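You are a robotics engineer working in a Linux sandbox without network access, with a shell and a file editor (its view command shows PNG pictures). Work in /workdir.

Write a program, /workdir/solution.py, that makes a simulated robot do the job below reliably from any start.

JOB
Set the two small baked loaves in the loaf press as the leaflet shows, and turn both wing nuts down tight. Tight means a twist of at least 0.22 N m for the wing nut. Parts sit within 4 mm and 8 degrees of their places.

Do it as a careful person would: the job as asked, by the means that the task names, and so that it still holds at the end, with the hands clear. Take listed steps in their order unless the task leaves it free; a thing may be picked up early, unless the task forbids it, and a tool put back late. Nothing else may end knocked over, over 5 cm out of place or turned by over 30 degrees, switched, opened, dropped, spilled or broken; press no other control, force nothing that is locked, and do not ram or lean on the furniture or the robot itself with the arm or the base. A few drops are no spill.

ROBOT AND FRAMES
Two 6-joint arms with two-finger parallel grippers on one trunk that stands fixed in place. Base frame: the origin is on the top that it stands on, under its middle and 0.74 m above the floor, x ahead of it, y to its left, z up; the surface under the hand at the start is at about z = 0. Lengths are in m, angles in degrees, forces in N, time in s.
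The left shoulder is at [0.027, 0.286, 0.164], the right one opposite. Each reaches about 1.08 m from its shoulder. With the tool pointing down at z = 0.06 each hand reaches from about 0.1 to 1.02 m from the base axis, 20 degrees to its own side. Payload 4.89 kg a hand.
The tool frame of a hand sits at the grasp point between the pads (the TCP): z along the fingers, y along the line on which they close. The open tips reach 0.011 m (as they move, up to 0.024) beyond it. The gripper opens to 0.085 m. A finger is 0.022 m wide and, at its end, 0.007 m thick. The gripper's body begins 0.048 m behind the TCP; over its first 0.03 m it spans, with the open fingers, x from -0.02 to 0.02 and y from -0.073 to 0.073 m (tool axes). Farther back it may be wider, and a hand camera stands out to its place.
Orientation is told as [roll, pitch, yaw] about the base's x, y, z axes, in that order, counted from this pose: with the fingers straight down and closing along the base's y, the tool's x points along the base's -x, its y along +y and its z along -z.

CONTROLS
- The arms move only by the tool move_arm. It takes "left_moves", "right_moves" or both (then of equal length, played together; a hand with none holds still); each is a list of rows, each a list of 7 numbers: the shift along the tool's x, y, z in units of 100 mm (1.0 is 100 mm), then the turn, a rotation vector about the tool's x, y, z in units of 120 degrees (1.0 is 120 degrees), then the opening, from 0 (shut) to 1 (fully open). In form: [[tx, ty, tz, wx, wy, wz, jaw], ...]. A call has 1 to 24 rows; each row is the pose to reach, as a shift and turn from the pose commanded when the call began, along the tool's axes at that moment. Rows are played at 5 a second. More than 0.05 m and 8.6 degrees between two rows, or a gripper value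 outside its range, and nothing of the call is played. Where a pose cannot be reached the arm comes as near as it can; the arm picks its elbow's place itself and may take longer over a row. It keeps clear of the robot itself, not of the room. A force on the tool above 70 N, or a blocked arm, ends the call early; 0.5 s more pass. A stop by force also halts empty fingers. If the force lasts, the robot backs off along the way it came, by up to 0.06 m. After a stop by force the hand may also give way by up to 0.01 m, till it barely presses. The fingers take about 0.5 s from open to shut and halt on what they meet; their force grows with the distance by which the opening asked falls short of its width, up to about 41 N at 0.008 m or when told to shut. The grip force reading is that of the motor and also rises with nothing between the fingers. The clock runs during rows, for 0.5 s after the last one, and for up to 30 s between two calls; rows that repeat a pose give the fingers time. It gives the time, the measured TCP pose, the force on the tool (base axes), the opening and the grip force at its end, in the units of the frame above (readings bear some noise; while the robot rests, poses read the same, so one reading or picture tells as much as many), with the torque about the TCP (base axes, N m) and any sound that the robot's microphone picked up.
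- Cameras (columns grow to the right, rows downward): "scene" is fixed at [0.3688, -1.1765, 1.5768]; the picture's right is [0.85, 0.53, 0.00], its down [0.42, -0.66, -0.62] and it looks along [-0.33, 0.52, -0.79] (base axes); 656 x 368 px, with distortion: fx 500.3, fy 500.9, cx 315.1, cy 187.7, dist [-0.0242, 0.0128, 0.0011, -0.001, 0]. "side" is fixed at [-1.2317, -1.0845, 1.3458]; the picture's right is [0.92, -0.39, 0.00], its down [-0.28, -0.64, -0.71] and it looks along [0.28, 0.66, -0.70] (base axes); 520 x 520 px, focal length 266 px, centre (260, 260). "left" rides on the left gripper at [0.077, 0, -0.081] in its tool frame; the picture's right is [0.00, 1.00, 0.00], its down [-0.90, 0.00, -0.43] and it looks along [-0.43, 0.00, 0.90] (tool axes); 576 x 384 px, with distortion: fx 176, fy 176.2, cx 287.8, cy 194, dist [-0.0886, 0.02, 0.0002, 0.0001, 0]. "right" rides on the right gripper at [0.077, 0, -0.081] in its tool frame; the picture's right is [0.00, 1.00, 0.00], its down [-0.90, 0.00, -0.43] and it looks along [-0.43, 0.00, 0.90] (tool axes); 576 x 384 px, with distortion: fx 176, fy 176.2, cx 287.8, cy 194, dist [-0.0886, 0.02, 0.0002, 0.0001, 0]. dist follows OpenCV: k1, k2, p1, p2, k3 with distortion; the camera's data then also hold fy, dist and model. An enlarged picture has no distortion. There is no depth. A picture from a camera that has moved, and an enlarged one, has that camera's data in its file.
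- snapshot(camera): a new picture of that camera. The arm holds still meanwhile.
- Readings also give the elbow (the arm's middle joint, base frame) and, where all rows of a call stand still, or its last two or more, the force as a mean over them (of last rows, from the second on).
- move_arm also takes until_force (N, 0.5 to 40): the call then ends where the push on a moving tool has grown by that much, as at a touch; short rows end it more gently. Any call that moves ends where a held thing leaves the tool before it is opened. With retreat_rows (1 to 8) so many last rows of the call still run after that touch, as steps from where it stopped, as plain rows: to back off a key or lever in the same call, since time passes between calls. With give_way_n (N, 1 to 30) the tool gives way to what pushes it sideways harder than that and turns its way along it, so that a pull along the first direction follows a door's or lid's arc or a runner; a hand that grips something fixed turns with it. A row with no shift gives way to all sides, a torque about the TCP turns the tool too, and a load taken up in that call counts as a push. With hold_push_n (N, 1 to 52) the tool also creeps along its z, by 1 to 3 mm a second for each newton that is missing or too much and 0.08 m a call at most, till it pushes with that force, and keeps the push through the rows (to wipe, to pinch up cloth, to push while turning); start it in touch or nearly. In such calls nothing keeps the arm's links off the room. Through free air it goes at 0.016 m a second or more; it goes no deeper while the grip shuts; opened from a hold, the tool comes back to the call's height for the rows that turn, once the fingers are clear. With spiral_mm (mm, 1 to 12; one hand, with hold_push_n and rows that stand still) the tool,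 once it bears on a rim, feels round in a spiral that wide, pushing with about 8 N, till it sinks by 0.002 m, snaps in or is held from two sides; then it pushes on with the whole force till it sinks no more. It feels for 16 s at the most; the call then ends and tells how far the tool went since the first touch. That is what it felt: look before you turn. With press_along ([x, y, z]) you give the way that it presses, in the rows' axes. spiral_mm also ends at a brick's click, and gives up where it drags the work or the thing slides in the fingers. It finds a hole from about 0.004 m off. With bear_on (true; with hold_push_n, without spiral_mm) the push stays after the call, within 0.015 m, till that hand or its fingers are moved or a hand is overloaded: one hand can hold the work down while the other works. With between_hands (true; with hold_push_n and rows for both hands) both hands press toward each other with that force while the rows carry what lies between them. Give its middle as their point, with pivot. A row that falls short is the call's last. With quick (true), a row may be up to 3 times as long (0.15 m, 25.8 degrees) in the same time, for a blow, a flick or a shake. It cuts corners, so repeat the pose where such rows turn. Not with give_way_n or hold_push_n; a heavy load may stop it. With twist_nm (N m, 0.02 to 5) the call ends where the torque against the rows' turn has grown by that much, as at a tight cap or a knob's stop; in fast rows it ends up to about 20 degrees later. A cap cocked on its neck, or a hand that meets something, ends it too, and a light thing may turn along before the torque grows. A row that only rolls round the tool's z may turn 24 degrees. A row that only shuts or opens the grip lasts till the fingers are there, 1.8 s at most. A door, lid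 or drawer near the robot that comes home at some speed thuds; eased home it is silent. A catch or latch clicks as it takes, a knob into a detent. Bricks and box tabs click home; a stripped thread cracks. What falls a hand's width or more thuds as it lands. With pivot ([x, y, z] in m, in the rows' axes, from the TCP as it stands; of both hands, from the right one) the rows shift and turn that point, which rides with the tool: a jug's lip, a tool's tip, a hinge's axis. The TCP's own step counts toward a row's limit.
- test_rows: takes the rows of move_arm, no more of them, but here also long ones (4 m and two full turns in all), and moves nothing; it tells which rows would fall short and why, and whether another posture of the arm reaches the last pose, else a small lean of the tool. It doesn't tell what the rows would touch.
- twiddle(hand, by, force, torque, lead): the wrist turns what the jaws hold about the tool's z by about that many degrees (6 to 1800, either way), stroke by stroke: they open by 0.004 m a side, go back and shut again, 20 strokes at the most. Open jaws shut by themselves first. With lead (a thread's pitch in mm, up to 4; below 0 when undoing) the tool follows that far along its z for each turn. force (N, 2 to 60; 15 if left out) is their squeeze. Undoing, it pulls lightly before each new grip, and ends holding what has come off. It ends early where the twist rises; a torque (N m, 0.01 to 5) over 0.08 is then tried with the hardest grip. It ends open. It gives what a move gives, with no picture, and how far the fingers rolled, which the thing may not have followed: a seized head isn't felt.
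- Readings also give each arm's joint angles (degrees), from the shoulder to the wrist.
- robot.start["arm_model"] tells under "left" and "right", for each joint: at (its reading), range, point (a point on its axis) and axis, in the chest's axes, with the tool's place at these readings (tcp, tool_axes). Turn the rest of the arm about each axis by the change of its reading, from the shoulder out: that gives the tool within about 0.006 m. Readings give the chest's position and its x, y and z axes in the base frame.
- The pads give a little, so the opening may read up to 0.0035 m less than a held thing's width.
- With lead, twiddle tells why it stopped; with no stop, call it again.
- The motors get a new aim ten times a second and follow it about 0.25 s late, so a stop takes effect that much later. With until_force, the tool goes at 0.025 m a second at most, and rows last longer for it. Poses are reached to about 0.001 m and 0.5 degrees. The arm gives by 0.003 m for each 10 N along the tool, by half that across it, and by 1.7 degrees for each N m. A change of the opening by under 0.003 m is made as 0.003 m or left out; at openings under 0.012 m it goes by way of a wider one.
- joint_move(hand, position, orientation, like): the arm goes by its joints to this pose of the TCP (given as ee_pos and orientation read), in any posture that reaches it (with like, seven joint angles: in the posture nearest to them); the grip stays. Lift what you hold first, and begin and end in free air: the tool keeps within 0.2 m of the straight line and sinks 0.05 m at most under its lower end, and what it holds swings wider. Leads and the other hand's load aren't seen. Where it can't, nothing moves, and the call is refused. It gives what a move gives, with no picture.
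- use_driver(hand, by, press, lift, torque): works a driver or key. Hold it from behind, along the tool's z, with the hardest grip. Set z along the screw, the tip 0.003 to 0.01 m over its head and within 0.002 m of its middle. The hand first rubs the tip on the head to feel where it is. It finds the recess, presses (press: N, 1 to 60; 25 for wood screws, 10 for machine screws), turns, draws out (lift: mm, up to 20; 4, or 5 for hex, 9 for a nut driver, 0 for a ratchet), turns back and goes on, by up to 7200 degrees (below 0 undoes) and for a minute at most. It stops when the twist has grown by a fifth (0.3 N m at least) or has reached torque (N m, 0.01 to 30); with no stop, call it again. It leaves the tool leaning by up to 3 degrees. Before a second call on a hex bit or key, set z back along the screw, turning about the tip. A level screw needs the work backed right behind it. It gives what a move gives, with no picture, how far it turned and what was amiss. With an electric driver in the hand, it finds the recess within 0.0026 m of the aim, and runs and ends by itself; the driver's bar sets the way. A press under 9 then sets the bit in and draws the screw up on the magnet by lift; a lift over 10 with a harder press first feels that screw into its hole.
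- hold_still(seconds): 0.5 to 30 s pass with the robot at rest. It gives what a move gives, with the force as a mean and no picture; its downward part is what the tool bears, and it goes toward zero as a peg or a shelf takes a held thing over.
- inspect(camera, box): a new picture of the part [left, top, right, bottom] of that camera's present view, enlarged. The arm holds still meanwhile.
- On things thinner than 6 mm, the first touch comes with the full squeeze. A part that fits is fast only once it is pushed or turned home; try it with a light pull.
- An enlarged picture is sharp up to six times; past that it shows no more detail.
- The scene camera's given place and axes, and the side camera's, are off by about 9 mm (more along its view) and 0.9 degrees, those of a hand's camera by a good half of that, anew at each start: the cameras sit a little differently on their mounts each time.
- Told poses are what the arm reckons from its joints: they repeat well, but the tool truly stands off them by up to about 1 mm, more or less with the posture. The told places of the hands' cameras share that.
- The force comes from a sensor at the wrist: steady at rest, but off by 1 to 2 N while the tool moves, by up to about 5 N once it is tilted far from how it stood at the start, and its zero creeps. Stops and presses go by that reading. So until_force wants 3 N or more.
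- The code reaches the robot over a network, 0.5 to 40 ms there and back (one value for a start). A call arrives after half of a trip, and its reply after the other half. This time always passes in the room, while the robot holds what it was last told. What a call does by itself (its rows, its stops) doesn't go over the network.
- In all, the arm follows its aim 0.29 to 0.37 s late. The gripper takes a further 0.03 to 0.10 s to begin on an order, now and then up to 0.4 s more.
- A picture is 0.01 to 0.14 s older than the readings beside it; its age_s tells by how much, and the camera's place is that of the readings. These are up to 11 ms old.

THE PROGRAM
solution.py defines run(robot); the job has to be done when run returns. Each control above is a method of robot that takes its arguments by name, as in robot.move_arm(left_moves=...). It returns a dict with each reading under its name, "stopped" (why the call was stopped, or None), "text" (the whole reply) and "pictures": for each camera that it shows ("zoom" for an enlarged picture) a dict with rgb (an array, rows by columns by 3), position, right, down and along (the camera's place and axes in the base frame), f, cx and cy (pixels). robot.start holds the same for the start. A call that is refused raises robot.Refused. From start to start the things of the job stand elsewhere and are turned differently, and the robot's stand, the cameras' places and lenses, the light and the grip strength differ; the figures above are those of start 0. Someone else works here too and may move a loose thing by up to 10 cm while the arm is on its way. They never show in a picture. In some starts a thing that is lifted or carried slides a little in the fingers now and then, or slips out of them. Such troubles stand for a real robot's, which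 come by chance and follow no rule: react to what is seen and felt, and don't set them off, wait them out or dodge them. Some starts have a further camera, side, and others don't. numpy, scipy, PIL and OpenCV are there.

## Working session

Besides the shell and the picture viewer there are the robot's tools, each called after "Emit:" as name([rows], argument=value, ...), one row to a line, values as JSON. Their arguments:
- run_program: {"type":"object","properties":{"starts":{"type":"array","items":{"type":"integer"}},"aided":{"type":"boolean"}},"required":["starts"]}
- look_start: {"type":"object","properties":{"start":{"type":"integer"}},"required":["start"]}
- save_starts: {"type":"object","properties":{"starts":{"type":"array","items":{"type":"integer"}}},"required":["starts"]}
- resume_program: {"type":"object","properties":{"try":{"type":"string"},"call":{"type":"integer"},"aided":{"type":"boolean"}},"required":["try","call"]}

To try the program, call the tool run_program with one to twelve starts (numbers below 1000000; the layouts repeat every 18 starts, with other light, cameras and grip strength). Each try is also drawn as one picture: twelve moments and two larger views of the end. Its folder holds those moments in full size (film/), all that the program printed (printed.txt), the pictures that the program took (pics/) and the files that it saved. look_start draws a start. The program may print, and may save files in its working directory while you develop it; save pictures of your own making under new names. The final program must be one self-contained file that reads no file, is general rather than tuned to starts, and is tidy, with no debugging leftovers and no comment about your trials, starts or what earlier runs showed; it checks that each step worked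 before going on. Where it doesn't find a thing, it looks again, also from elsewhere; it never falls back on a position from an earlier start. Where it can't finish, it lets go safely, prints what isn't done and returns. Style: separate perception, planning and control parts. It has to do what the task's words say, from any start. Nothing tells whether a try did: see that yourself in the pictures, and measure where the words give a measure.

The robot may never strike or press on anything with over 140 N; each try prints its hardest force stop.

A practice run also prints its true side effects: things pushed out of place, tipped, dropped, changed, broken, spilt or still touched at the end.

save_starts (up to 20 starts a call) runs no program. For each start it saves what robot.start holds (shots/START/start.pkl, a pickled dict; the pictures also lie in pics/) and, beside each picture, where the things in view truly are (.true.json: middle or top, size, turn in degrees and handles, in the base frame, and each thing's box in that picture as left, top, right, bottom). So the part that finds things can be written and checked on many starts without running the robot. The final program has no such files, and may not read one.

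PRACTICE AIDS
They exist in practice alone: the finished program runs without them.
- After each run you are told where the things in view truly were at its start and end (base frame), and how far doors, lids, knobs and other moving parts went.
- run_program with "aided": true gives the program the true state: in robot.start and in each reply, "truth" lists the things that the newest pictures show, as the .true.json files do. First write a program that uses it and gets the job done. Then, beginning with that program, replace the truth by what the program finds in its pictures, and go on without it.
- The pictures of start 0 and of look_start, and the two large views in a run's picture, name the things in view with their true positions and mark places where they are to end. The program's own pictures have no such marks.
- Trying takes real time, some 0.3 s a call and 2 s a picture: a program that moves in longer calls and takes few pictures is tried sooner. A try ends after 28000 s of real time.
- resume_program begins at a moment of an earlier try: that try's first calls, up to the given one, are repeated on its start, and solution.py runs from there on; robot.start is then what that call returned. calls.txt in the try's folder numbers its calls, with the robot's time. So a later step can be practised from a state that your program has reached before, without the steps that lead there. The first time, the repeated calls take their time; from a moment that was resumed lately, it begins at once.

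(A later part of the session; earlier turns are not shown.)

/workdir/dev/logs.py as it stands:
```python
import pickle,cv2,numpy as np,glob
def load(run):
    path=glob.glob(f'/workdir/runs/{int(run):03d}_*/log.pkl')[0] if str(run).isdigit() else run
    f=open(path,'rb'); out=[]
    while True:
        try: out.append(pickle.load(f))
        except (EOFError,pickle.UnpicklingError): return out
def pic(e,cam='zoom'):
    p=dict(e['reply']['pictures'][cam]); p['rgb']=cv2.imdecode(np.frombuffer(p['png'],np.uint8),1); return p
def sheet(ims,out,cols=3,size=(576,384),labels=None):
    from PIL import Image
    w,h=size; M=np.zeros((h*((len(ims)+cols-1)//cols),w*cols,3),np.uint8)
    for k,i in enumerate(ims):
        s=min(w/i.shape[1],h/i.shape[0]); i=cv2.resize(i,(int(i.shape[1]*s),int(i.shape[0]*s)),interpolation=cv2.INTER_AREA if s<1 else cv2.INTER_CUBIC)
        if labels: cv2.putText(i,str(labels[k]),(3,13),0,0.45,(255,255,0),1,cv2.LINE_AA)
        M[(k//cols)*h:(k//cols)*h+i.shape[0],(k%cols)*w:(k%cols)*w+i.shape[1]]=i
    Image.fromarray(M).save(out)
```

```bash
cd /workdir; cat /tmp/s3.py; cat dev/trace.py; python3 /tmp/s3.py 035_start142 143 172 left | cut -c1-220
```

```text
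import sys; sys.path.insert(0,'/workdir/dev')
exec(open('/workdir/dev/logs.py').read())
import numpy as np
np.set_printoptions(precision=1,suppress=True,linewidth=200)
L=load(f'/workdir/runs/{sys.argv[1]}/log.pkl'); h=sys.argv[4]
for n in range(int(sys.argv[2]),int(sys.argv[3])):
    e=L[n]; r=e['reply']
    if h+'_ee_pos' in r and r.get(h+'_ee_pos') is not None:
        tr=[(t['name'],np.round(np.array(t['centre'])*1e3),t['tilt']) for t in r.get('truth',[]) if 'base' in t['name'] or 'bar' in t['name']]
        print(n,e.get('name',e.keys()),r['t'],np.array(r[h+'_ee_pos'])*1e3,np.array(r[h+'_orientation']),'F',np.array(r[h+'_contact_force']),'T',r[h+'_ft_torque'],'gap',r[h+'_finger_gap'],r[h+'_grip_force'],r['stopped'], 'heard' in r['text'],tr)
    else: print(n,e.get('name'),[(t['name'],np.round(np.array(t['centre'])*1e3),t['tilt']) for t in r.get('truth',[]) if 'base' in t['name'] or 'bar' in t['name']])
import time,sys,pickle,traceback
_R=[None]; _LOG=open('notes.txt','w')
def note(*a,loud=False):
    t=_R[0].last.get('t',0) if _R[0] else 0
    line=f"{t:5.0f} #{_R[0].n} "+' '.join(str(x) for x in a); _LOG.write(line+'\n'); _LOG.flush()
np.set_printoptions(precision=1,suppress=True,linewidth=200)
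NAMES={'base':'base','bar':'bar','mould':'mould','plate':'plate','loaf':'baked loaf','spacer':'spacer','washer':'washer','wing nut':'nut'}
def true_err(kind,T):
    tr=[t for t in _R[0].truth if NAMES[kind.name] in t['name'] and 'leaflet' not in t['name']]
    if not tr: return '-'
    m=transform(T,kind.middle); c=min(tr,key=lambda t:np.linalg.norm(m-t['centre']))
    tilt=angle(T[:3,2],EZ); tilt=min(tilt,180-tilt) if kind.flips else tilt
    return f"err{(m-c['centre'])*1e3} yaw{(heading(T[:3,0])-c['yaw']+90)%180-90 if kind.turns==2 else 0:.1f} tilt{tilt:.1f}/{c['tilt']}"
def wrap(cls,name,before=None,after=None):
    f=getattr(cls,name)
    def g(self,*a,**k):
        if before: before(self,*a,**k)
        r=f(self,*a,**k)
        if after: after(self,r,*a,**k)
        return r
    setattr(cls,name,g)
_FITS=open('fits.pkl','wb')
def _fitted(s,r,thing,views,guess,reach,hold):
    who=sys._getframe(2).f_code.co_name; v=views[0]
    pickle.dump(dict(n=_R[0].n-1,who=who,kind=thing.kind.name,guess=guess,pose=r.pose,score=r.score,seen=r.seen,reach=reach,hold=hold,cam=v.camera,tool=v.tool,f=v.f,centre=v.centre,green=v.green,nviews=len(views),things=[(t.kind.name,t.pose,t is thing) for t in s.known()],leaflet=s.leaflet,board=s.board),_FITS); _FITS.flush()
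    if not(who=='_measure_hold' and reach>3*MM) and who!='<genexpr>': note('  fit',who,thing.kind.name,f'{r.score:.2f} seen{r.seen:.2f} d',difference(r.pose,guess)*np.r_[[1e3]*3,[57.3]*3],true_err(thing.kind,r.pose))
wrap(Scene,'fitted',after=_fitted)
wrap(Handler,'pick',before=lambda s,t:note('PICK DRAG',t.hand,t.thing.middle*1e3,round(heading(t.trail[0][:3,0])),'->',t.trail[-1][:3,3]*1e3,round(heading(t.trail[-1][:3,0])),f'cost {t.cost:.1f} tilt {angle(t.pick.tool[:3,2],-EZ):.0f}') if isinstance(t,Drag) else note('PICK',t.thing.kind.name,t.hand,t.thing.middle*1e3,f'cost {t.grip.cost:.1f}+{t.pick.cost:.1f}+{t.place.cost:.1f} tilt {angle(t.pick.tool[:3,2],-EZ):.0f}/{angle(t.place.tool[:3,2],-EZ):.0f}','STAGE'*(t.seat.host is None)),
     after=lambda s,r,t:note('  held gap',round(s.arms.gap(s.hand)*1e3,1),'N',s.arms.squeeze(s.hand),'F',s.arms.force(s.hand)))
wrap(Handler,'_measure_hold',before=lambda s,v:setattr(s,'_b',s.mover.load.in_hand),after=lambda s,r,v:note('  in hand d',difference(s.mover.load.in_hand,s._b)*np.r_[[1e3]*3,[57.3]*3]))
wrap(Handler,'unload',before=lambda s:note('UNLOAD'))
_tl=top_likeness
def top_likeness(*a):
    r=_tl(*a); note(f'  likeness {r:.2f}'); return r
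wrap(Mover,'feel',before=lambda s,h,*a:setattr(s,'_f',s.arms.force(h)),after=lambda s,r,h,T,*a:note('  feel',r,'left',(s.arms.pose(h)-T)[:3,3]*1e3,'dF',s.arms.force(h)-s._f))
wrap(Mover,'rehearses',after=lambda s,r,t:r or note('  rehearsal fails',t.thing.kind.name,t.hand,round(t.cost,1)))
wrap(Arms,'can_play',after=lambda s,r,h,p:r or note('  cannot play',_R[0].text[:150]))
wrap(Surveyor,'search',before=lambda s,t:note('SEARCH',t.kind.name,None if t.pose is None else t.middle*1e3),after=lambda s,r,t:note('  found',t.middle*1e3,true_err(t.kind,t.pose)))
wrap(Surveyor,'_examine',before=lambda s,t:note('  EXAMINE',t.middle*1e3,true_err(t.kind,t.pose)))
wrap(Scene,'lose',before=lambda s,t:sys._getframe(2).f_code.co_name=='_find_lost' and note('  GONE',t.kind.name,t.middle*1e3))
wrap(Surveyor,'refresh',before=lambda s:note('REFRESH'),after=lambda s,r:note('  lost',[t.kind.name for t in s.scene.things if t.lost]))
wrap(Surveyor,'survey',after=lambda s,r:note('SURVEYED',[t.kind.name for t in s.scene.things if t.lost],[(s.cameras[h].mount-s.cameras[h].told_mount)[:3,3]*1e3 for h in HANDS]))
wrap(Screwing,'_look',after=lambda s,r:note('  nut height',round(s.height*1e3,1),'yaw',round(s.yaw),true_err(NUT,s.nut.pose)))
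wrap(Screwing,'_turn',after=lambda s,r,g,a,b,step,**k:step<20 and note('  turn',round(a),round(b),k or '',(r or '')[-30:],'tw',s.arms.torque(s.handler.hand)[2],'F',s.arms.force(s.handler.hand),'h',round(s.height*1e3,1),'gap',round(s.arms.gap(s.handler.hand)*1e3,1)))
_print=print
def print(*a):
    _print(*a)
    if a and not str(a[0]).startswith(' '): note('>>>',*a)
    if sys.exc_info()[0] and sys.exc_info()[0] not in (Setback,Unfinished): traceback.print_exc(file=_LOG); _print(traceback.format_exc(limit=-1,chain=False)[-300:])
_run=run
def run(robot):
    t0=time.time(); _R[0]=robot=Recorder(robot)
    try: _run(robot)
    except Exception: traceback.print_exc(file=_LOG); _print(traceback.format_exc(limit=-1,chain=False)[-300:])
    note('END real',round(time.time()-t0))
143 hold_still 176.7 [277.9  96.8  92.3] [ -2.1   1.6 -96.7] F [-0.1  0.5 -1.5] T [-0.08, -0.04, 0.0] gap 0.058 30.0 None False [('press base', array([270.,  46.,  80.]), 0), ('press bar', array([397.,  45.,  19.]), 0)]
144 inspect [('press base', array([270.,  46.,  80.]), 0), ('press bar', array([397.,  45.,  19.]), 0)]
145 move_arm 177.9 [277.4  95.7  91.9] [ -2.1   1.6 -96.7] F [-0.3  0.6 -1.9] T [-0.08, -0.05, 0.0] gap 0.058 29.1 None False [('press base', array([270.,  46.,  80.]), 0), ('press bar', array([397.,  45.,  19.]), 0)]
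146 move_arm 179.6 [277.6  95.9  86.6] [ -2.1   1.7 -96.7] F [-0.8 -0.2  0.1] T [0.04, -0.11, 0.0] gap 0.058 28.7 stopped in row 6 (left hand): the force on the tool changed by as much as was asked; the commanded pose no
147 move_arm 180.7 [278.1  97.2  89.1] [ -2.1   1.6 -96.6] F [-0.4 -0.1 -2. ] T [0.01, -0.06, 0.0] gap 0.058 28.9 None False [('press base', array([270.,  46.,  80.]), 0), ('press bar', array([397.,  45.,  19.]), 0)]
148 move_arm 181.9 [278.   97.2  88. ] [ -2.1   1.6 -96.6] F [-0.3  0.3 -1.4] T [-0.03, -0.04, 0.0] gap 0.058 29.5 stopped in row 4 (left hand): the force on the tool changed by as much as was asked; the commanded pose n
149 move_arm 183.0 [278.1  94.8  90.3] [ -2.1   1.6 -96.7] F [-0.7  0.2 -1.9] T [-0.04, -0.1, 0.0] gap 0.058 28.9 None False [('press base', array([270.,  46.,  80.]), 0), ('press bar', array([397.,  45.,  19.]), 0)]
150 move_arm 184.7 [278.3  95.4  84.9] [ -2.    1.8 -97. ] F [0.  0.9 0. ] T [-0.05, -0.05, -0.04] gap 0.058 29.3 stopped in row 6 (left hand): the force on the tool changed by as much as was asked; the commanded pose no
151 move_arm 185.8 [277.2  96.   87.3] [ -1.6   1.8 -96.9] F [ 2.1 -0.2 -2.3] T [-0.05, -0.15, 0.04] gap 0.058 28.7 None False [('press base', array([270.,  46.,  80.]), 0), ('press bar', array([397.,  45.,  19.]), 0)]
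152 move_arm 187.0 [277.4  95.8  86.8] [ -1.8   1.8 -97. ] F [ 1.2  0.1 -0.6] T [-0.03, -0.03, 0.01] gap 0.058 29.6 stopped in row 3 (left hand): the force on the tool changed by as much as was asked; the commanded pose 
153 move_arm 188.1 [278.9  96.6  89.6] [ -1.8   1.8 -97. ] F [-0.9  0.5 -1.7] T [-0.08, -0.14, -0.02] gap 0.058 29.0 None False [('press base', array([270.,  46.,  80.]), 0), ('press bar', array([397.,  45.,  19.]), 0)]
154 move_arm 189.8 [278.9  96.3  84.5] [ -1.8   1.7 -97. ] F [-0.8  0.8 -0.3] T [-0.17, -0.06, -0.02] gap 0.058 28.9 stopped in row 6 (left hand): the force on the tool changed by as much as was asked; the commanded pose
155 move_arm 190.8 [277.7  96.9  91.5] [ -1.8   1.8 -97. ] F [-0.3  0.2 -2.6] T [-0.03, -0.05, -0.01] gap 0.058 28.8 None False [('press base', array([270.,  46.,  80.]), 0), ('press bar', array([397.,  45.,  19.]), 0)]
156 hold_still 191.9 [277.7  96.8  91.5] [ -1.8   1.8 -97. ] F [-0.1  0.2 -2.6] T [-0.04, -0.02, -0.01] gap 0.058 29.6 None False [('press base', array([270.,  46.,  80.]), 0), ('press bar', array([397.,  45.,  19.]), 0)
157 inspect [('press base', array([270.,  46.,  80.]), 0), ('press bar', array([397.,  45.,  19.]), 0)]
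158 move_arm 193.2 [278.2  95.7  92.3] [ -1.8   1.8 -97. ] F [ 0.2  0.  -2.3] T [0.0, 0.01, -0.01] gap 0.058 28.9 None False [('press base', array([270.,  46.,  80.]), 0), ('press bar', array([397.,  45.,  19.]), 0)]
159 move_arm 195.1 [278.7  95.4  84.6] [ -1.7   1.7 -97.1] F [0.1 0.7 0. ] T [-0.13, -0.07, -0.03] gap 0.058 29.2 stopped in row 7 (left hand): the force on the tool changed by as much as was asked; the commanded pose no
160 move_arm 196.1 [278.2  97.1  86.4] [ -1.9   1.6 -97.1] F [-1.1 -1.7 -2.3] T [-0.13, -0.02, -0.05] gap 0.058 29.0 None False [('press base', array([270.,  46.,  80.]), 0), ('press bar', array([397.,  45.,  19.]), 0)]
161 move_arm 197.6 [278.7  96.5  84.5] [ -1.7   1.7 -97. ] F [-0.1 -0.9 -0.4] T [0.01, -0.11, 0.0] gap 0.058 29.2 stopped in row 5 (left hand): the force on the tool changed by as much as was asked; the commanded pose no
162 move_arm 198.8 [278.1  95.5  87.4] [ -1.9   1.8 -97.1] F [-0.7  1.3 -2.3] T [0.12, -0.08, -0.09] gap 0.058 29.0 None False [('press base', array([270.,  46.,  80.]), 0), ('press bar', array([397.,  45.,  19.]), 0)]
163 move_arm 200.2 [278.4  95.5  85.1] [ -1.9   1.7 -97. ] F [-0.7  1.1 -2.2] T [0.08, -0.09, -0.05] gap 0.058 29.0 stopped in row 5 (left hand): the force on the tool changed by as much as was asked; the commanded pose 
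164 move_arm 201.3 [277.3  95.8  87. ] [ -1.9   1.6 -96.9] F [-0.4  0.1 -2.1] T [0.0, -0.07, 0.0] gap 0.058 29.4 None False [('press base', array([270.,  46.,  80.]), 0), ('press bar', array([397.,  45.,  19.]), 0)]
165 move_arm 202.5 [277.5  95.8  86.7] [ -1.9   1.6 -96.9] F [-0.3 -0.2 -0.3] T [0.05, -0.03, -0.01] gap 0.058 28.8 stopped in row 3 (left hand): the force on the tool changed by as much as was asked; the commanded pose 
166 move_arm 203.6 [279.3  96.   88.8] [ -2.    1.6 -97. ] F [-1.8 -0.2 -2.3] T [-0.02, 0.05, -0.09] gap 0.058 29.4 None False [('press base', array([270.,  46.,  80.]), 0), ('press bar', array([397.,  45.,  19.]), 0)]
167 move_arm 205.2 [279.6  96.   84.7] [ -2.1   1.5 -97.2] F [-1.3  0.9 -0.5] T [-0.07, -0.06, -0.03] gap 0.058 28.8 stopped in row 6 (left hand): the force on the tool changed by as much as was asked; the commanded pose
168 move_arm 206.3 [277.4  97.3  87. ] [ -1.6   1.3 -96.7] F [-0.1 -1.3 -1.9] T [0.01, -0.04, -0.05] gap 0.058 29.3 None False [('press base', array([270.,  46.,  80.]), 0), ('press bar', array([397.,  45.,  19.]), 0)]
169 move_arm 207.5 [277.4  97.2  87.1] [ -1.8   1.4 -96.7] F [-0.4 -0.5 -2.3] T [0.01, -0.09, -0.02] gap 0.058 29.5 stopped in row 3 (left hand): the force on the tool changed by as much as was asked; the commanded pose 
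170 move_arm 208.5 [279.3  97.4  89.1] [ -2.    1.5 -96.9] F [-2.3  0.  -3.1] T [0.1, -0.01, -0.09] gap 0.058 29.3 None False [('press base', array([270.,  46.,  80.]), 0), ('press bar', array([397.,  45.,  19.]), 0)]
171 move_arm 209.8 [279.4  97.3  87.8] [ -2.1   1.6 -97.1] F [-1.4 -0.3 -0.6] T [0.07, -0.1, -0.03] gap 0.058 29.6 stopped in row 4 (left hand): the force on the tool changed by as much as was asked; the commanded pose n
```

```bash
cd /workdir; python3 dev/pics.py 035_start142 141 144 157 312 518 537
```

```text
(no output)
```

View /tmp/s.png

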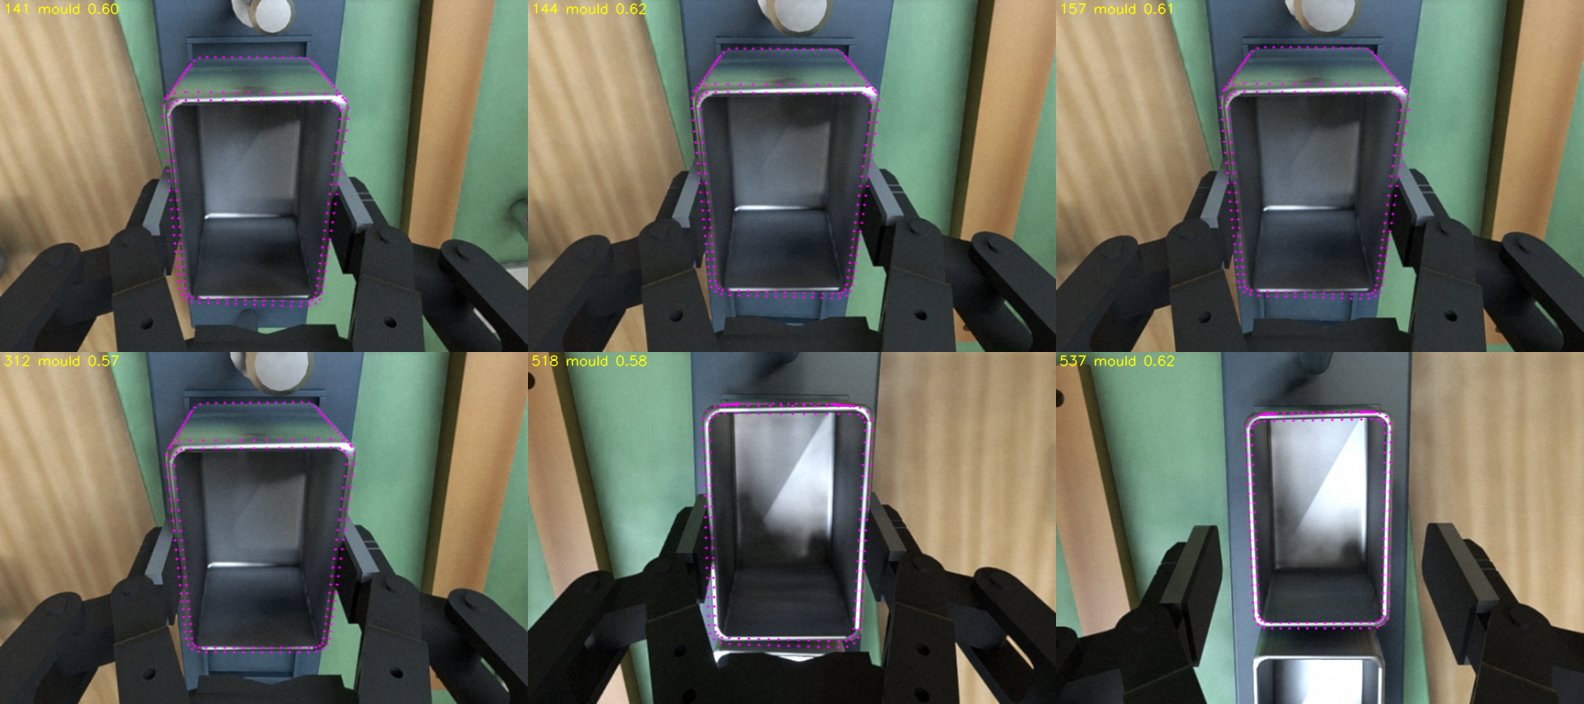

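```bash
cd /workdir; cat src/u_surveyor.py; cat dev/cal.py dev/err.py; grep -h SURVEYED runs/03[345]*/notes.txt | cut -c1-140
```

```text
# ======================================================================================
# Control: looking round
# ======================================================================================

def vantage(camera, point, yaw, lean, length):
    """The tool pose that sets a hand's camera at a distance from a point."""
    axes = turn(EZ, yaw) @ turn(EY, lean) @ DOWN
    return moved(axes, point - transform(axes, camera.mount[:3, 3] + length * EZ))


class Surveyor:
    """Moves the hand cameras about to calibrate them and to find things."""
    OVERLOOKS = {"left": ((0.46, 0.23), (0.26, 0.29)), "right": ((0.46, -0.18), (0.26, -0.25))}
    HALVES = {"left": (-0.04, 0.54), "right": (-0.5, 0.1)}
    SIDES = {"left": 1, "right": -1}
    CALIBRATION_SIGHTS = ((90, 10), (20, 30), (-20, -25), (-90, 25))  # yaw and lean
    SEARCH_SIGHTS, CLOSE_SIGHTS = ((-90, 10), (0, -12)), ((90, 24), (0, -26), (-90, 24))
    SWEEP = [np.array([x, y, 0.02]) for x in (0.18, 0.39, 0.6) for y in (-0.48, -0.24, 0.0, 0.24, 0.48)]
    GOOD_CALIBRATION = 0.5
    HEIGHTS = (0.4, 0.36, 0.43)

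    def __init__(self, mover, cameras, scene):
        self.mover, self.cameras, self.scene = mover, cameras, scene
        self.heights = itertools.cycle(self.HEIGHTS)
        self.calibrated = False
        self.missed = set()  # the parts that have been searched for everywhere in vain

    def look(self, hand, points, tiles=1):
        view = self.cameras[hand].look_at(points, tiles)
        if self.scene.leaflet is not None:
            view.add_screen(LEAFLET_SHAPE, self.scene.leaflet)
        return view

    def _look_past_load(self, hand, points):
        view, load = self.look(hand, points, tiles=2), self.mover.load
        if load and load.hand == hand:
            view.add_screen(load.thing.kind.shape, view.tool @ load.in_hand)
        return view

    def overlook(self):
        """For each hand, views of its half of the table, from another height than the last time."""
        views, height = {}, next(self.heights)
        for hand, spots in self.OVERLOOKS.items():
            corners = np.array([(x, y, 0.02) for x in Scene.REGION[:2] for y in self.HALVES[hand]])
            views[hand] = []
            for x, y in spots:
                self.mover.travel(hand, shift(x, y, height) @ turn(EZ, -90 * self.SIDES[hand]) @ DOWN)
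                views[hand].append(self._look_past_load(hand, corners))
            self.mover.park(hand)
        return views

    def survey(self):
        """Finds the board, calibrates both cameras on the bar, and then finds all the parts."""
        self.scene.leaflet = None
        by_hand = self.overlook()
        views = by_hand["left"] + by_hand["right"]
        for hand in HANDS:
            self.cameras[hand].green = board_hue(by_hand[hand])
            for view in by_hand[hand]:
                view.green = self.cameras[hand].green
        self._find_furniture(views)
        bar = find_bar(views, self.scene.board, Scene.REGION)
        if bar is None:
            raise Setback("the bar is not in sight")
        for hand in HANDS:
            self._calibrate(hand, bar, by_hand[hand])
        self._find_furniture(views)
        for view in views:
            view.add_screen(LEAFLET_SHAPE, self.scene.leaflet)
        self._find_lost(self.scene.things, views, Scene.REGION)
        washers = [washer for washer in self.scene.of_kind(WASHER) if not washer.lost]
        self.scene.pegs = [PEG_SOLID.at(shift(*washer.middle[:2])) for washer in washers]
        self.calibrated = True

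    def _find_furniture(self, views):
        board = find_board(views, Scene.REGION)
        if board is None:
            raise Setback("the board is not in sight")
        self.scene.board, self.scene.wall = board, board @ WALL_BEHIND_BOARD
        self.scene.leaflet = find_leaflet(views, board)

    def _find_lost(self, things, views, region):
        """Finds the given lost parts in the views, and also the loose ones that have gone from their places."""
        scene, held = self.scene, self.mover.load and self.mover.load.thing
        loose = [thing for thing in scene.things if thing is not held and (thing is scene.base or not thing.placed)]
        gone = [thing for thing in loose if not thing.lost and Finder(thing.kind, views, region, scene).misses(thing)]
        for thing in gone:
            scene.lose(thing)
        for kind in KINDS:
            wanted = [thing for thing in loose if thing.kind is kind and thing.lost and thing in [*things, *gone]]
            for T in Finder(kind, views, region, scene).find(len(wanted)):
                nearest = min((thing for thing in wanted if thing.lost),
                              key=lambda thing: thing.pose is not None and distance(thing.pose, T))
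                scene.record(nearest, T)

    def _calibrate(self, hand, bar, overlooks):
        camera, middle = self.cameras[hand], transform(bar, BAR.middle)
        around = transform(bar, block(310, 90, 0, 14))
        views = [self.look(hand, around) for _ in self._stations(hand, middle, self.CALIBRATION_SIGHTS, 0.26)]
        if len(views) < 3:
            raise Setback("there is no room to look at the bar")
        hold, best = belief([0.01, 0.01, 0.1 * MM], [0.05, 0.05, 3]), (None, 0.0)
        for offset in [0 * EX] + [7 * MM * sign * axis for axis in (EX, EY, EZ) for sign in (-1, 1)]:
            guess = moved(camera.told_mount, offset)
            found = calibrated_mount(camera.told_mount, guess, views + overlooks, BAR.shape, bar, hold)
            best = max(best, found, key=lambda entry: entry[1])
        if best[1] < self.GOOD_CALIBRATION:
            raise Setback(f"the {hand} camera's views do not agree")
        camera.mount = best[0]
        for view in overlooks:
            view.remount(camera.mount)

    def stand_over(self, hand, point, yaw, lean, length):
        """Brings a camera as near to a wanted vantage as the room allows. Tells whether there is room at all."""
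        self.mover.park(other(hand))
        reach = self.mover.router.reach(hand, floor=self.scene.unknown_height())
        inward = unit(np.array([0.36, 0.15 * self.SIDES[hand], point[2]]) - point)
        yieldings = itertools.product((0, 0.06, 0.12, 0.2), (0, 30, -30, 180), (1, 0.6, 0), (0, 0.02, 0.04, 0.07))
        for pull, swerve, share, extra in yieldings:
            T = vantage(self.cameras[hand], point + pull * inward, yaw + swerve, share * lean, length + extra)
            if reach.check(T[None], self.mover.arms.opening[hand])[1][0] > 8 * MM and self.mover.way(hand, T):
                self.mover.travel(hand, T)
                return True
        return False

    def _stations(self, hand, point, sights, length):
        """Takes a camera to each of the sights of a point for which there is room."""
        return (yaw for yaw, lean in sights if self.stand_over(hand, point, self.SIDES[hand] * yaw, lean, length))

    def _look_round(self, place, reach, sights, length):
        """Views of the region round a place, and that region."""
        hand, region = HANDS[bool(place[1] < self.scene.board[1, 3])], square(place, reach)
        corners = np.array([(x, y, z) for x in region[:2] for y in region[2:] for z in (0, place[2] + 0.02)])
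        return [self._look_past_load(hand, corners) for _ in self._stations(hand, place, sights, length)], region

    def _search_round(self, thing, place):
        place, reach = place * [1, 1, 0] + 0.02 * EZ, 0.12 + thing.kind.radius
        views, region = self._look_round(place, reach, self.SEARCH_SIGHTS, 0.33)
        if views:
            self._find_lost([thing], views, region)

    def _examine(self, thing):
        """Finds a part anew in close views from all round it, which show better how it lies."""
        radius = thing.kind.radius
        views, region = self._look_round(thing.middle, radius + 0.03, self.CLOSE_SIGHTS, 0.17 + 0.6 * radius)
        if len(views) > 1:
            self.scene.lose(thing)
            self._find_lost([thing], views, region)
            if thing.lost:
                self.scene.refute(thing)

    def search(self, thing):
        """Looks for a lost part: round where it was last seen, then over the whole table, and then place by place."""
        last = transform(self.scene.board, 0 * EZ) if thing.pose is None else thing.middle
        places = sorted(self.SWEEP, key=lambda place: np.linalg.norm(place - last))
        for place in [last] * (thing.pose is not None) + [None] + places:
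            if place is None:
                self.refresh()
            else:
                self._search_round(thing, place)
            if not thing.lost:
                self._examine(thing)
            if not thing.lost:
                return
        failure = Unfinished if thing in self.missed else Setback
        self.missed.add(thing)
        raise failure(f"a {thing.kind.name} is not to be found")

    def refresh(self):
        """Looks over the whole table for the board and all the loose parts."""
        for hand in HANDS:
            self.mover.park(hand)
        views = sum(self.overlook().values(), [])
        board = find_board(views, Scene.REGION)
        known = self.scene.board
        if board is not None and (distance(board, known) > 5 * MM or turn_between(board, known) > 1.5):
            self.scene.move_board(board)
        self._find_lost(self.scene.things, views, Scene.REGION)
"""cal.py RUN...: replays the calibration of the first survey"""
exec(open('/workdir/dev/dv.py').read())
def first_survey(run):
    f=open(f'/workdir/runs/{run}/log.pkl','rb'); L=[]
    for _ in range(110): L.append(pickle.load(f))
    S=shots(L); st=L[0]['reply']; told_m={}
    for h in HANDS:
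        ee=pose(rpy2R(st[h+'_orientation']),st[h+'_ee_pos']); told_m[h]=inverse(ee)@told(st['pictures'][h])
    def mk(s):
        m=told_m[s['hand']]; tool=pose(s['told'][:3,:3]@m[:3,:3].T,s['ee'][:3,3]); p=s['pic']
        return View(p['rgb'],p['f'],(p['cx']-.5,p['cy']-.5),tool,m)
    def fin(v,s): v.add_screen(hand_shape(round(s['gap'],3)),v.tool); return v
    over={h:[] for h in HANDS}
    for k in range(4): over[S[4*k]['hand']].append(fin(stitched([mk(s) for s in S[4*k:4*k+4]]),S[4*k]))
    cal={h:[] for h in HANDS}
    for s in S[16:24]:
        if s['hand']=='left' and (cal['right'] or len(cal['left'])==4): break
        cal[s['hand']].append(fin(mk(s),s))
    for h in HANDS:
        g=board_hue(over[h])
        for v in over[h]+cal[h]: v.green=g
    return told_m,over,cal,[t for t in st['truth'] if 'bar' in t['name']]
if __name__=='__main__':
  for run in sys.argv[1:]:
    told_m,over,cal,tb=first_survey(run); views=over['left']+over['right']
    sc=Scene([np.array([0.06,0.42,0]),np.array([0.06,-0.42,0])],[EX*.6]); sc.board=find_board(views,Scene.REGION); sc.leaflet=find_leaflet(views,sc.board)
    bar=find_bar(views,sc.board,Scene.REGION); print(run,'bar',(transform(bar,BAR.middle)*1e3).round(),round(heading(bar[:3,0]),1),[(t['centre'],t['yaw']) for t in tb])
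    hold=belief([0.01,0.01,0.1*MM],[0.05,0.05,3]); ims=[]
    for h in HANDS:
        if not cal[h]: continue
        res=[]
        for offset in [0*EX]+[7*MM*sign*axis for axis in (EX,EY,EZ) for sign in (-1,1)]:
            m,s=calibrated_mount(told_m[h],moved(told_m[h],offset),cal[h]+over[h],BAR.shape,bar,hold); res.append((s,m))
            print('  ',h,round(s,2),(difference(told_m[h],m)*[1e3,1e3,1e3,57.3,57.3,57.3]).round(1))
        m=max(res,key=lambda r:r[0])[1]
        for v in cal[h]+over[h]: v.remount(m)
        T=fit_shape(BAR.shape,bar,cal[h]+over[h],12*MM,hold).pose
        print('   support',[round(float(e.pull(T,.4*MM)[4].mean()),2) if e.count else None for e in (EdgeMatch(v,BAR.shape,T,1.5*MM) for v in cal[h]+over[h])],[EdgeMatch(v,BAR.shape,T,1.5*MM).count for v in cal[h]+over[h]])
        ims+=[draw(v,[(BAR.shape,T)]) for v in cal[h]+over[h]]
    sheet(ims,'/tmp/s.png',cols=3,size=(576,384))
"""err.py RUNS: errors of the last measures before each insertion, along the camera's sight / across / up"""
import sys,pickle,numpy as np
np.set_printoptions(precision=2,suppress=True,linewidth=200)
def stream(p):
    f=open(p,'rb')
    while True:
        try: yield pickle.load(f)
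        except Exception: return
NAMES={'base':'base','bar':'bar','mould':'mould','plate':'plate','loaf':'baked loaf','spacer':'spacer','washer':'washer','wing nut':'nut'}
MID={'base':68.25,'mould':27,'plate':14.5,'loaf':20,'spacer':15,'bar':7,'washer':2,'wing nut':10.5}
rows={}
for d in sys.argv[1:]:
    truth={e['n']:e['reply'].get('truth') for e in stream(d+'/log.pkl') if e['reply'].get('pictures')}
    F=list(stream(d+'/fits.pkl'))
    def err(f):
        tr=[t for t in truth.get(f['n']) or [] if NAMES[f['kind']] in t['name'] and 'leaflet' not in t['name']]
        if not tr: return None
        m=f['pose'][:3,3]+f['pose'][:3,2]*MID[f['kind']]*1e-3
        c=np.array(min(tr,key=lambda t:np.linalg.norm(m-t['centre']))['centre'])
        a=m-f['cam'][:3,3]; a[2]=0; a/=np.linalg.norm(a); b=np.cross([0,0,1],a)
        e=(m-c)*1e3
        if np.linalg.norm(e)>6: return None
        return np.r_[e@a,e@b,e[2],e[:2]]
    for i,f in enumerate(F):
        if f['who']=='finds_seated':
            e=err(f)
            if e is not None: rows.setdefault(('seated',f['kind']),[]).append(e)
            got={}
            for g in F[max(0,i-40):i][::-1]:
                if g['who'] in('finds_seated','refit'): break
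                if g['who']=='_measure_hold' and g['reach']>3e-3: continue
                if g['who'] not in got: got[g['who']]=g
            for w,g in got.items():
                e=err(g)
                if e is not None: rows.setdefault((w,f['kind'],g['kind']),[]).append(e)
for k,v in sorted(rows.items(),key=lambda kv:(kv[0][1],kv[0][0])):
    v=np.array(v); print(k,len(v),'mean',v.mean(0),'sd',v.std(0))
if 1:
  for kind,h in(('plate','mould'),('loaf','mould')):
    B=np.array(rows['measure_base',kind,'base']); M=np.array(rows['measure_host',kind,h]); print(kind,'base along',np.sort(B[:,0])[[0,1,2,3,-4,-3,-2,-1]],'across',np.sort(B[:,1])[[0,1,2,3,-4,-3,-2,-1]])
    if kind=='plate':
        H=np.array(rows['_measure_hold',kind,kind])
        for n,D in(('base-hold',B-H),('mould-hold',M-H),('mid',(B+M)/2-H)): print(n,D.mean(0),D.std(0),np.sort(D[:,0])[[0,1,2,-3,-2,-1]])
   77 #80 SURVEYED [] [array([  6. ,   6.7, -16.5]), array([-1.6, -4.2, -2.8])]
   77 #80 SURVEYED [] [array([ 5.6, -1.2, -4.3]), array([0.7, 0.7, 0.3])]
  150 #139 SURVEYED [] [array([-2.7,  1.5,  1.3]), array([ 5.5,  0.1, -1.4])]
   74 #80 SURVEYED [] [array([-3.7, -3.6, 11.4]), array([-1.8,  2.6, -1.8])]
   80 #80 SURVEYED [] [array([4.5, 2.9, 0.8]), array([-3.5, -1.3, -3.4])]
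   76 #80 SURVEYED [] [array([-2.8,  3.6, -1.7]), array([-1.6, -0. ,  0.1])]
   75 #80 SURVEYED [] [array([ 2.2, -1.1,  1.6]), array([-3. ,  1.4, -5.6])]
   82 #81 SURVEYED [] [array([0.3, 0.1, 3.1]), array([-1. , -0.2,  0.6])]
   75 #80 SURVEYED [] [array([1.6, 0.4, 6.4]), array([ 4.1,  1.9, -4.3])]
   78 #80 SURVEYED [] [array([-5.3, -2.1,  1.7]), array([ 3.4,  0.2, -1.7])]
   78 #80 SURVEYED [] [array([-5.8, -2.5,  6.4]), array([-4.7, -0.9,  3.3])]
   76 #80 SURVEYED [] [array([ 1.9,  0.7, -2.4]), array([-0.2,  0.9, -3.1])]
   76 #80 SURVEYED [] [array([-0.4,  1.3,  6.6]), array([ 0.2,  0.2, -2.6])]
   75 #80 SURVEYED [] [array([ 3.6, -2.1, -7.2]), array([ 1.4, -0.5,  3.6])]
   77 #81 SURVEYED [] [array([-5.9,  0.7,  1.1]), array([-2.2,  4.6,  1.4])]
   75 #80 SURVEYED [] [array([-5. , -4.4, -3.7]), array([-2.3, -7.3,  0.6])]
   75 #80 SURVEYED [] [array([-0.8, -3.2, -1.1]), array([-8.7, -4.8,  4.1])]
   74 #80 SURVEYED [] [array([-9.1, -0.3,  8.8]), array([-2.9,  0.3, -3.6])]
   74 #80 SURVEYED [] [array([-0.6, -3. , -2.2]), array([ 5.3, -0.8, -2.9])]
   74 #80 SURVEYED [] [array([ 1.6, -2.5, -1.2]), array([-8.2,  2.2,  3.7])]
   73 #80 SURVEYED [] [array([1. , 0. , 4.2]), array([  2.1,  -0.7, -10.1])]
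   76 #80 SURVEYED [] [array([ 5.6,  3. , -6.2]), array([-0.1,  6.3, -4.2])]
   75 #80 SURVEYED [] [array([-7.6, -2.3,  2.1]), array([0.9, 0.4, 0.3])]
   75 #80 SURVEYED [] [array([  3.7,  -6.8, -12.5]), array([-6.6, -1.5, 14.2])]
   73 #80 SURVEYED [] [array([ 2.5, -2.8, -5.2]), array([-4.9, -0.6,  6.5])]
   81 #81 SURVEYED [] [array([2.8, 1.1, 1.6]), array([-3.7, -0.2, 13. ])]
   74 #80 SURVEYED [] [array([ 5.3,  1.1, -0.2]), array([-0.1, -2.8, -1.1])]
   77 #80 SURVEYED [] [array([ 2.1, -2.7, -8.6]), array([  3.9,  -2.1, -13.9])]
   75 #80 SURVEYED [] [array([ 0.8, -2.2, -5. ]), array([ 1.4,  1.1, -3.9])]
   72 #80 SURVEYED [] [array([-1.4, -6.2,  6.8]), array([ 2.4, -7. , -3. ])]
   74 #80 SURVEYED [] [array([-1. ,  4.5,  7.5]), array([ 4.4, -4.9,  1.3])]
   74 #80 SURVEYED [] [array([-5.4,  4.9,  5.2]), array([-1.7, -1.7,  6.1])]
   78 #81 SURVEYED [] [array([  7.2,  -1.6, -10. ]), array([ 0.7,  3.8, -1.5])]
   74 #80 SURVEYED [] [array([-2. , -5.8, -4. ]), array([ 5.9,  3.2, -7.2])]
   74 #80 SURVEYED [] [array([-3.6, -1.3,  0.6]), array([-4.8,  6. ,  1.3])]
```

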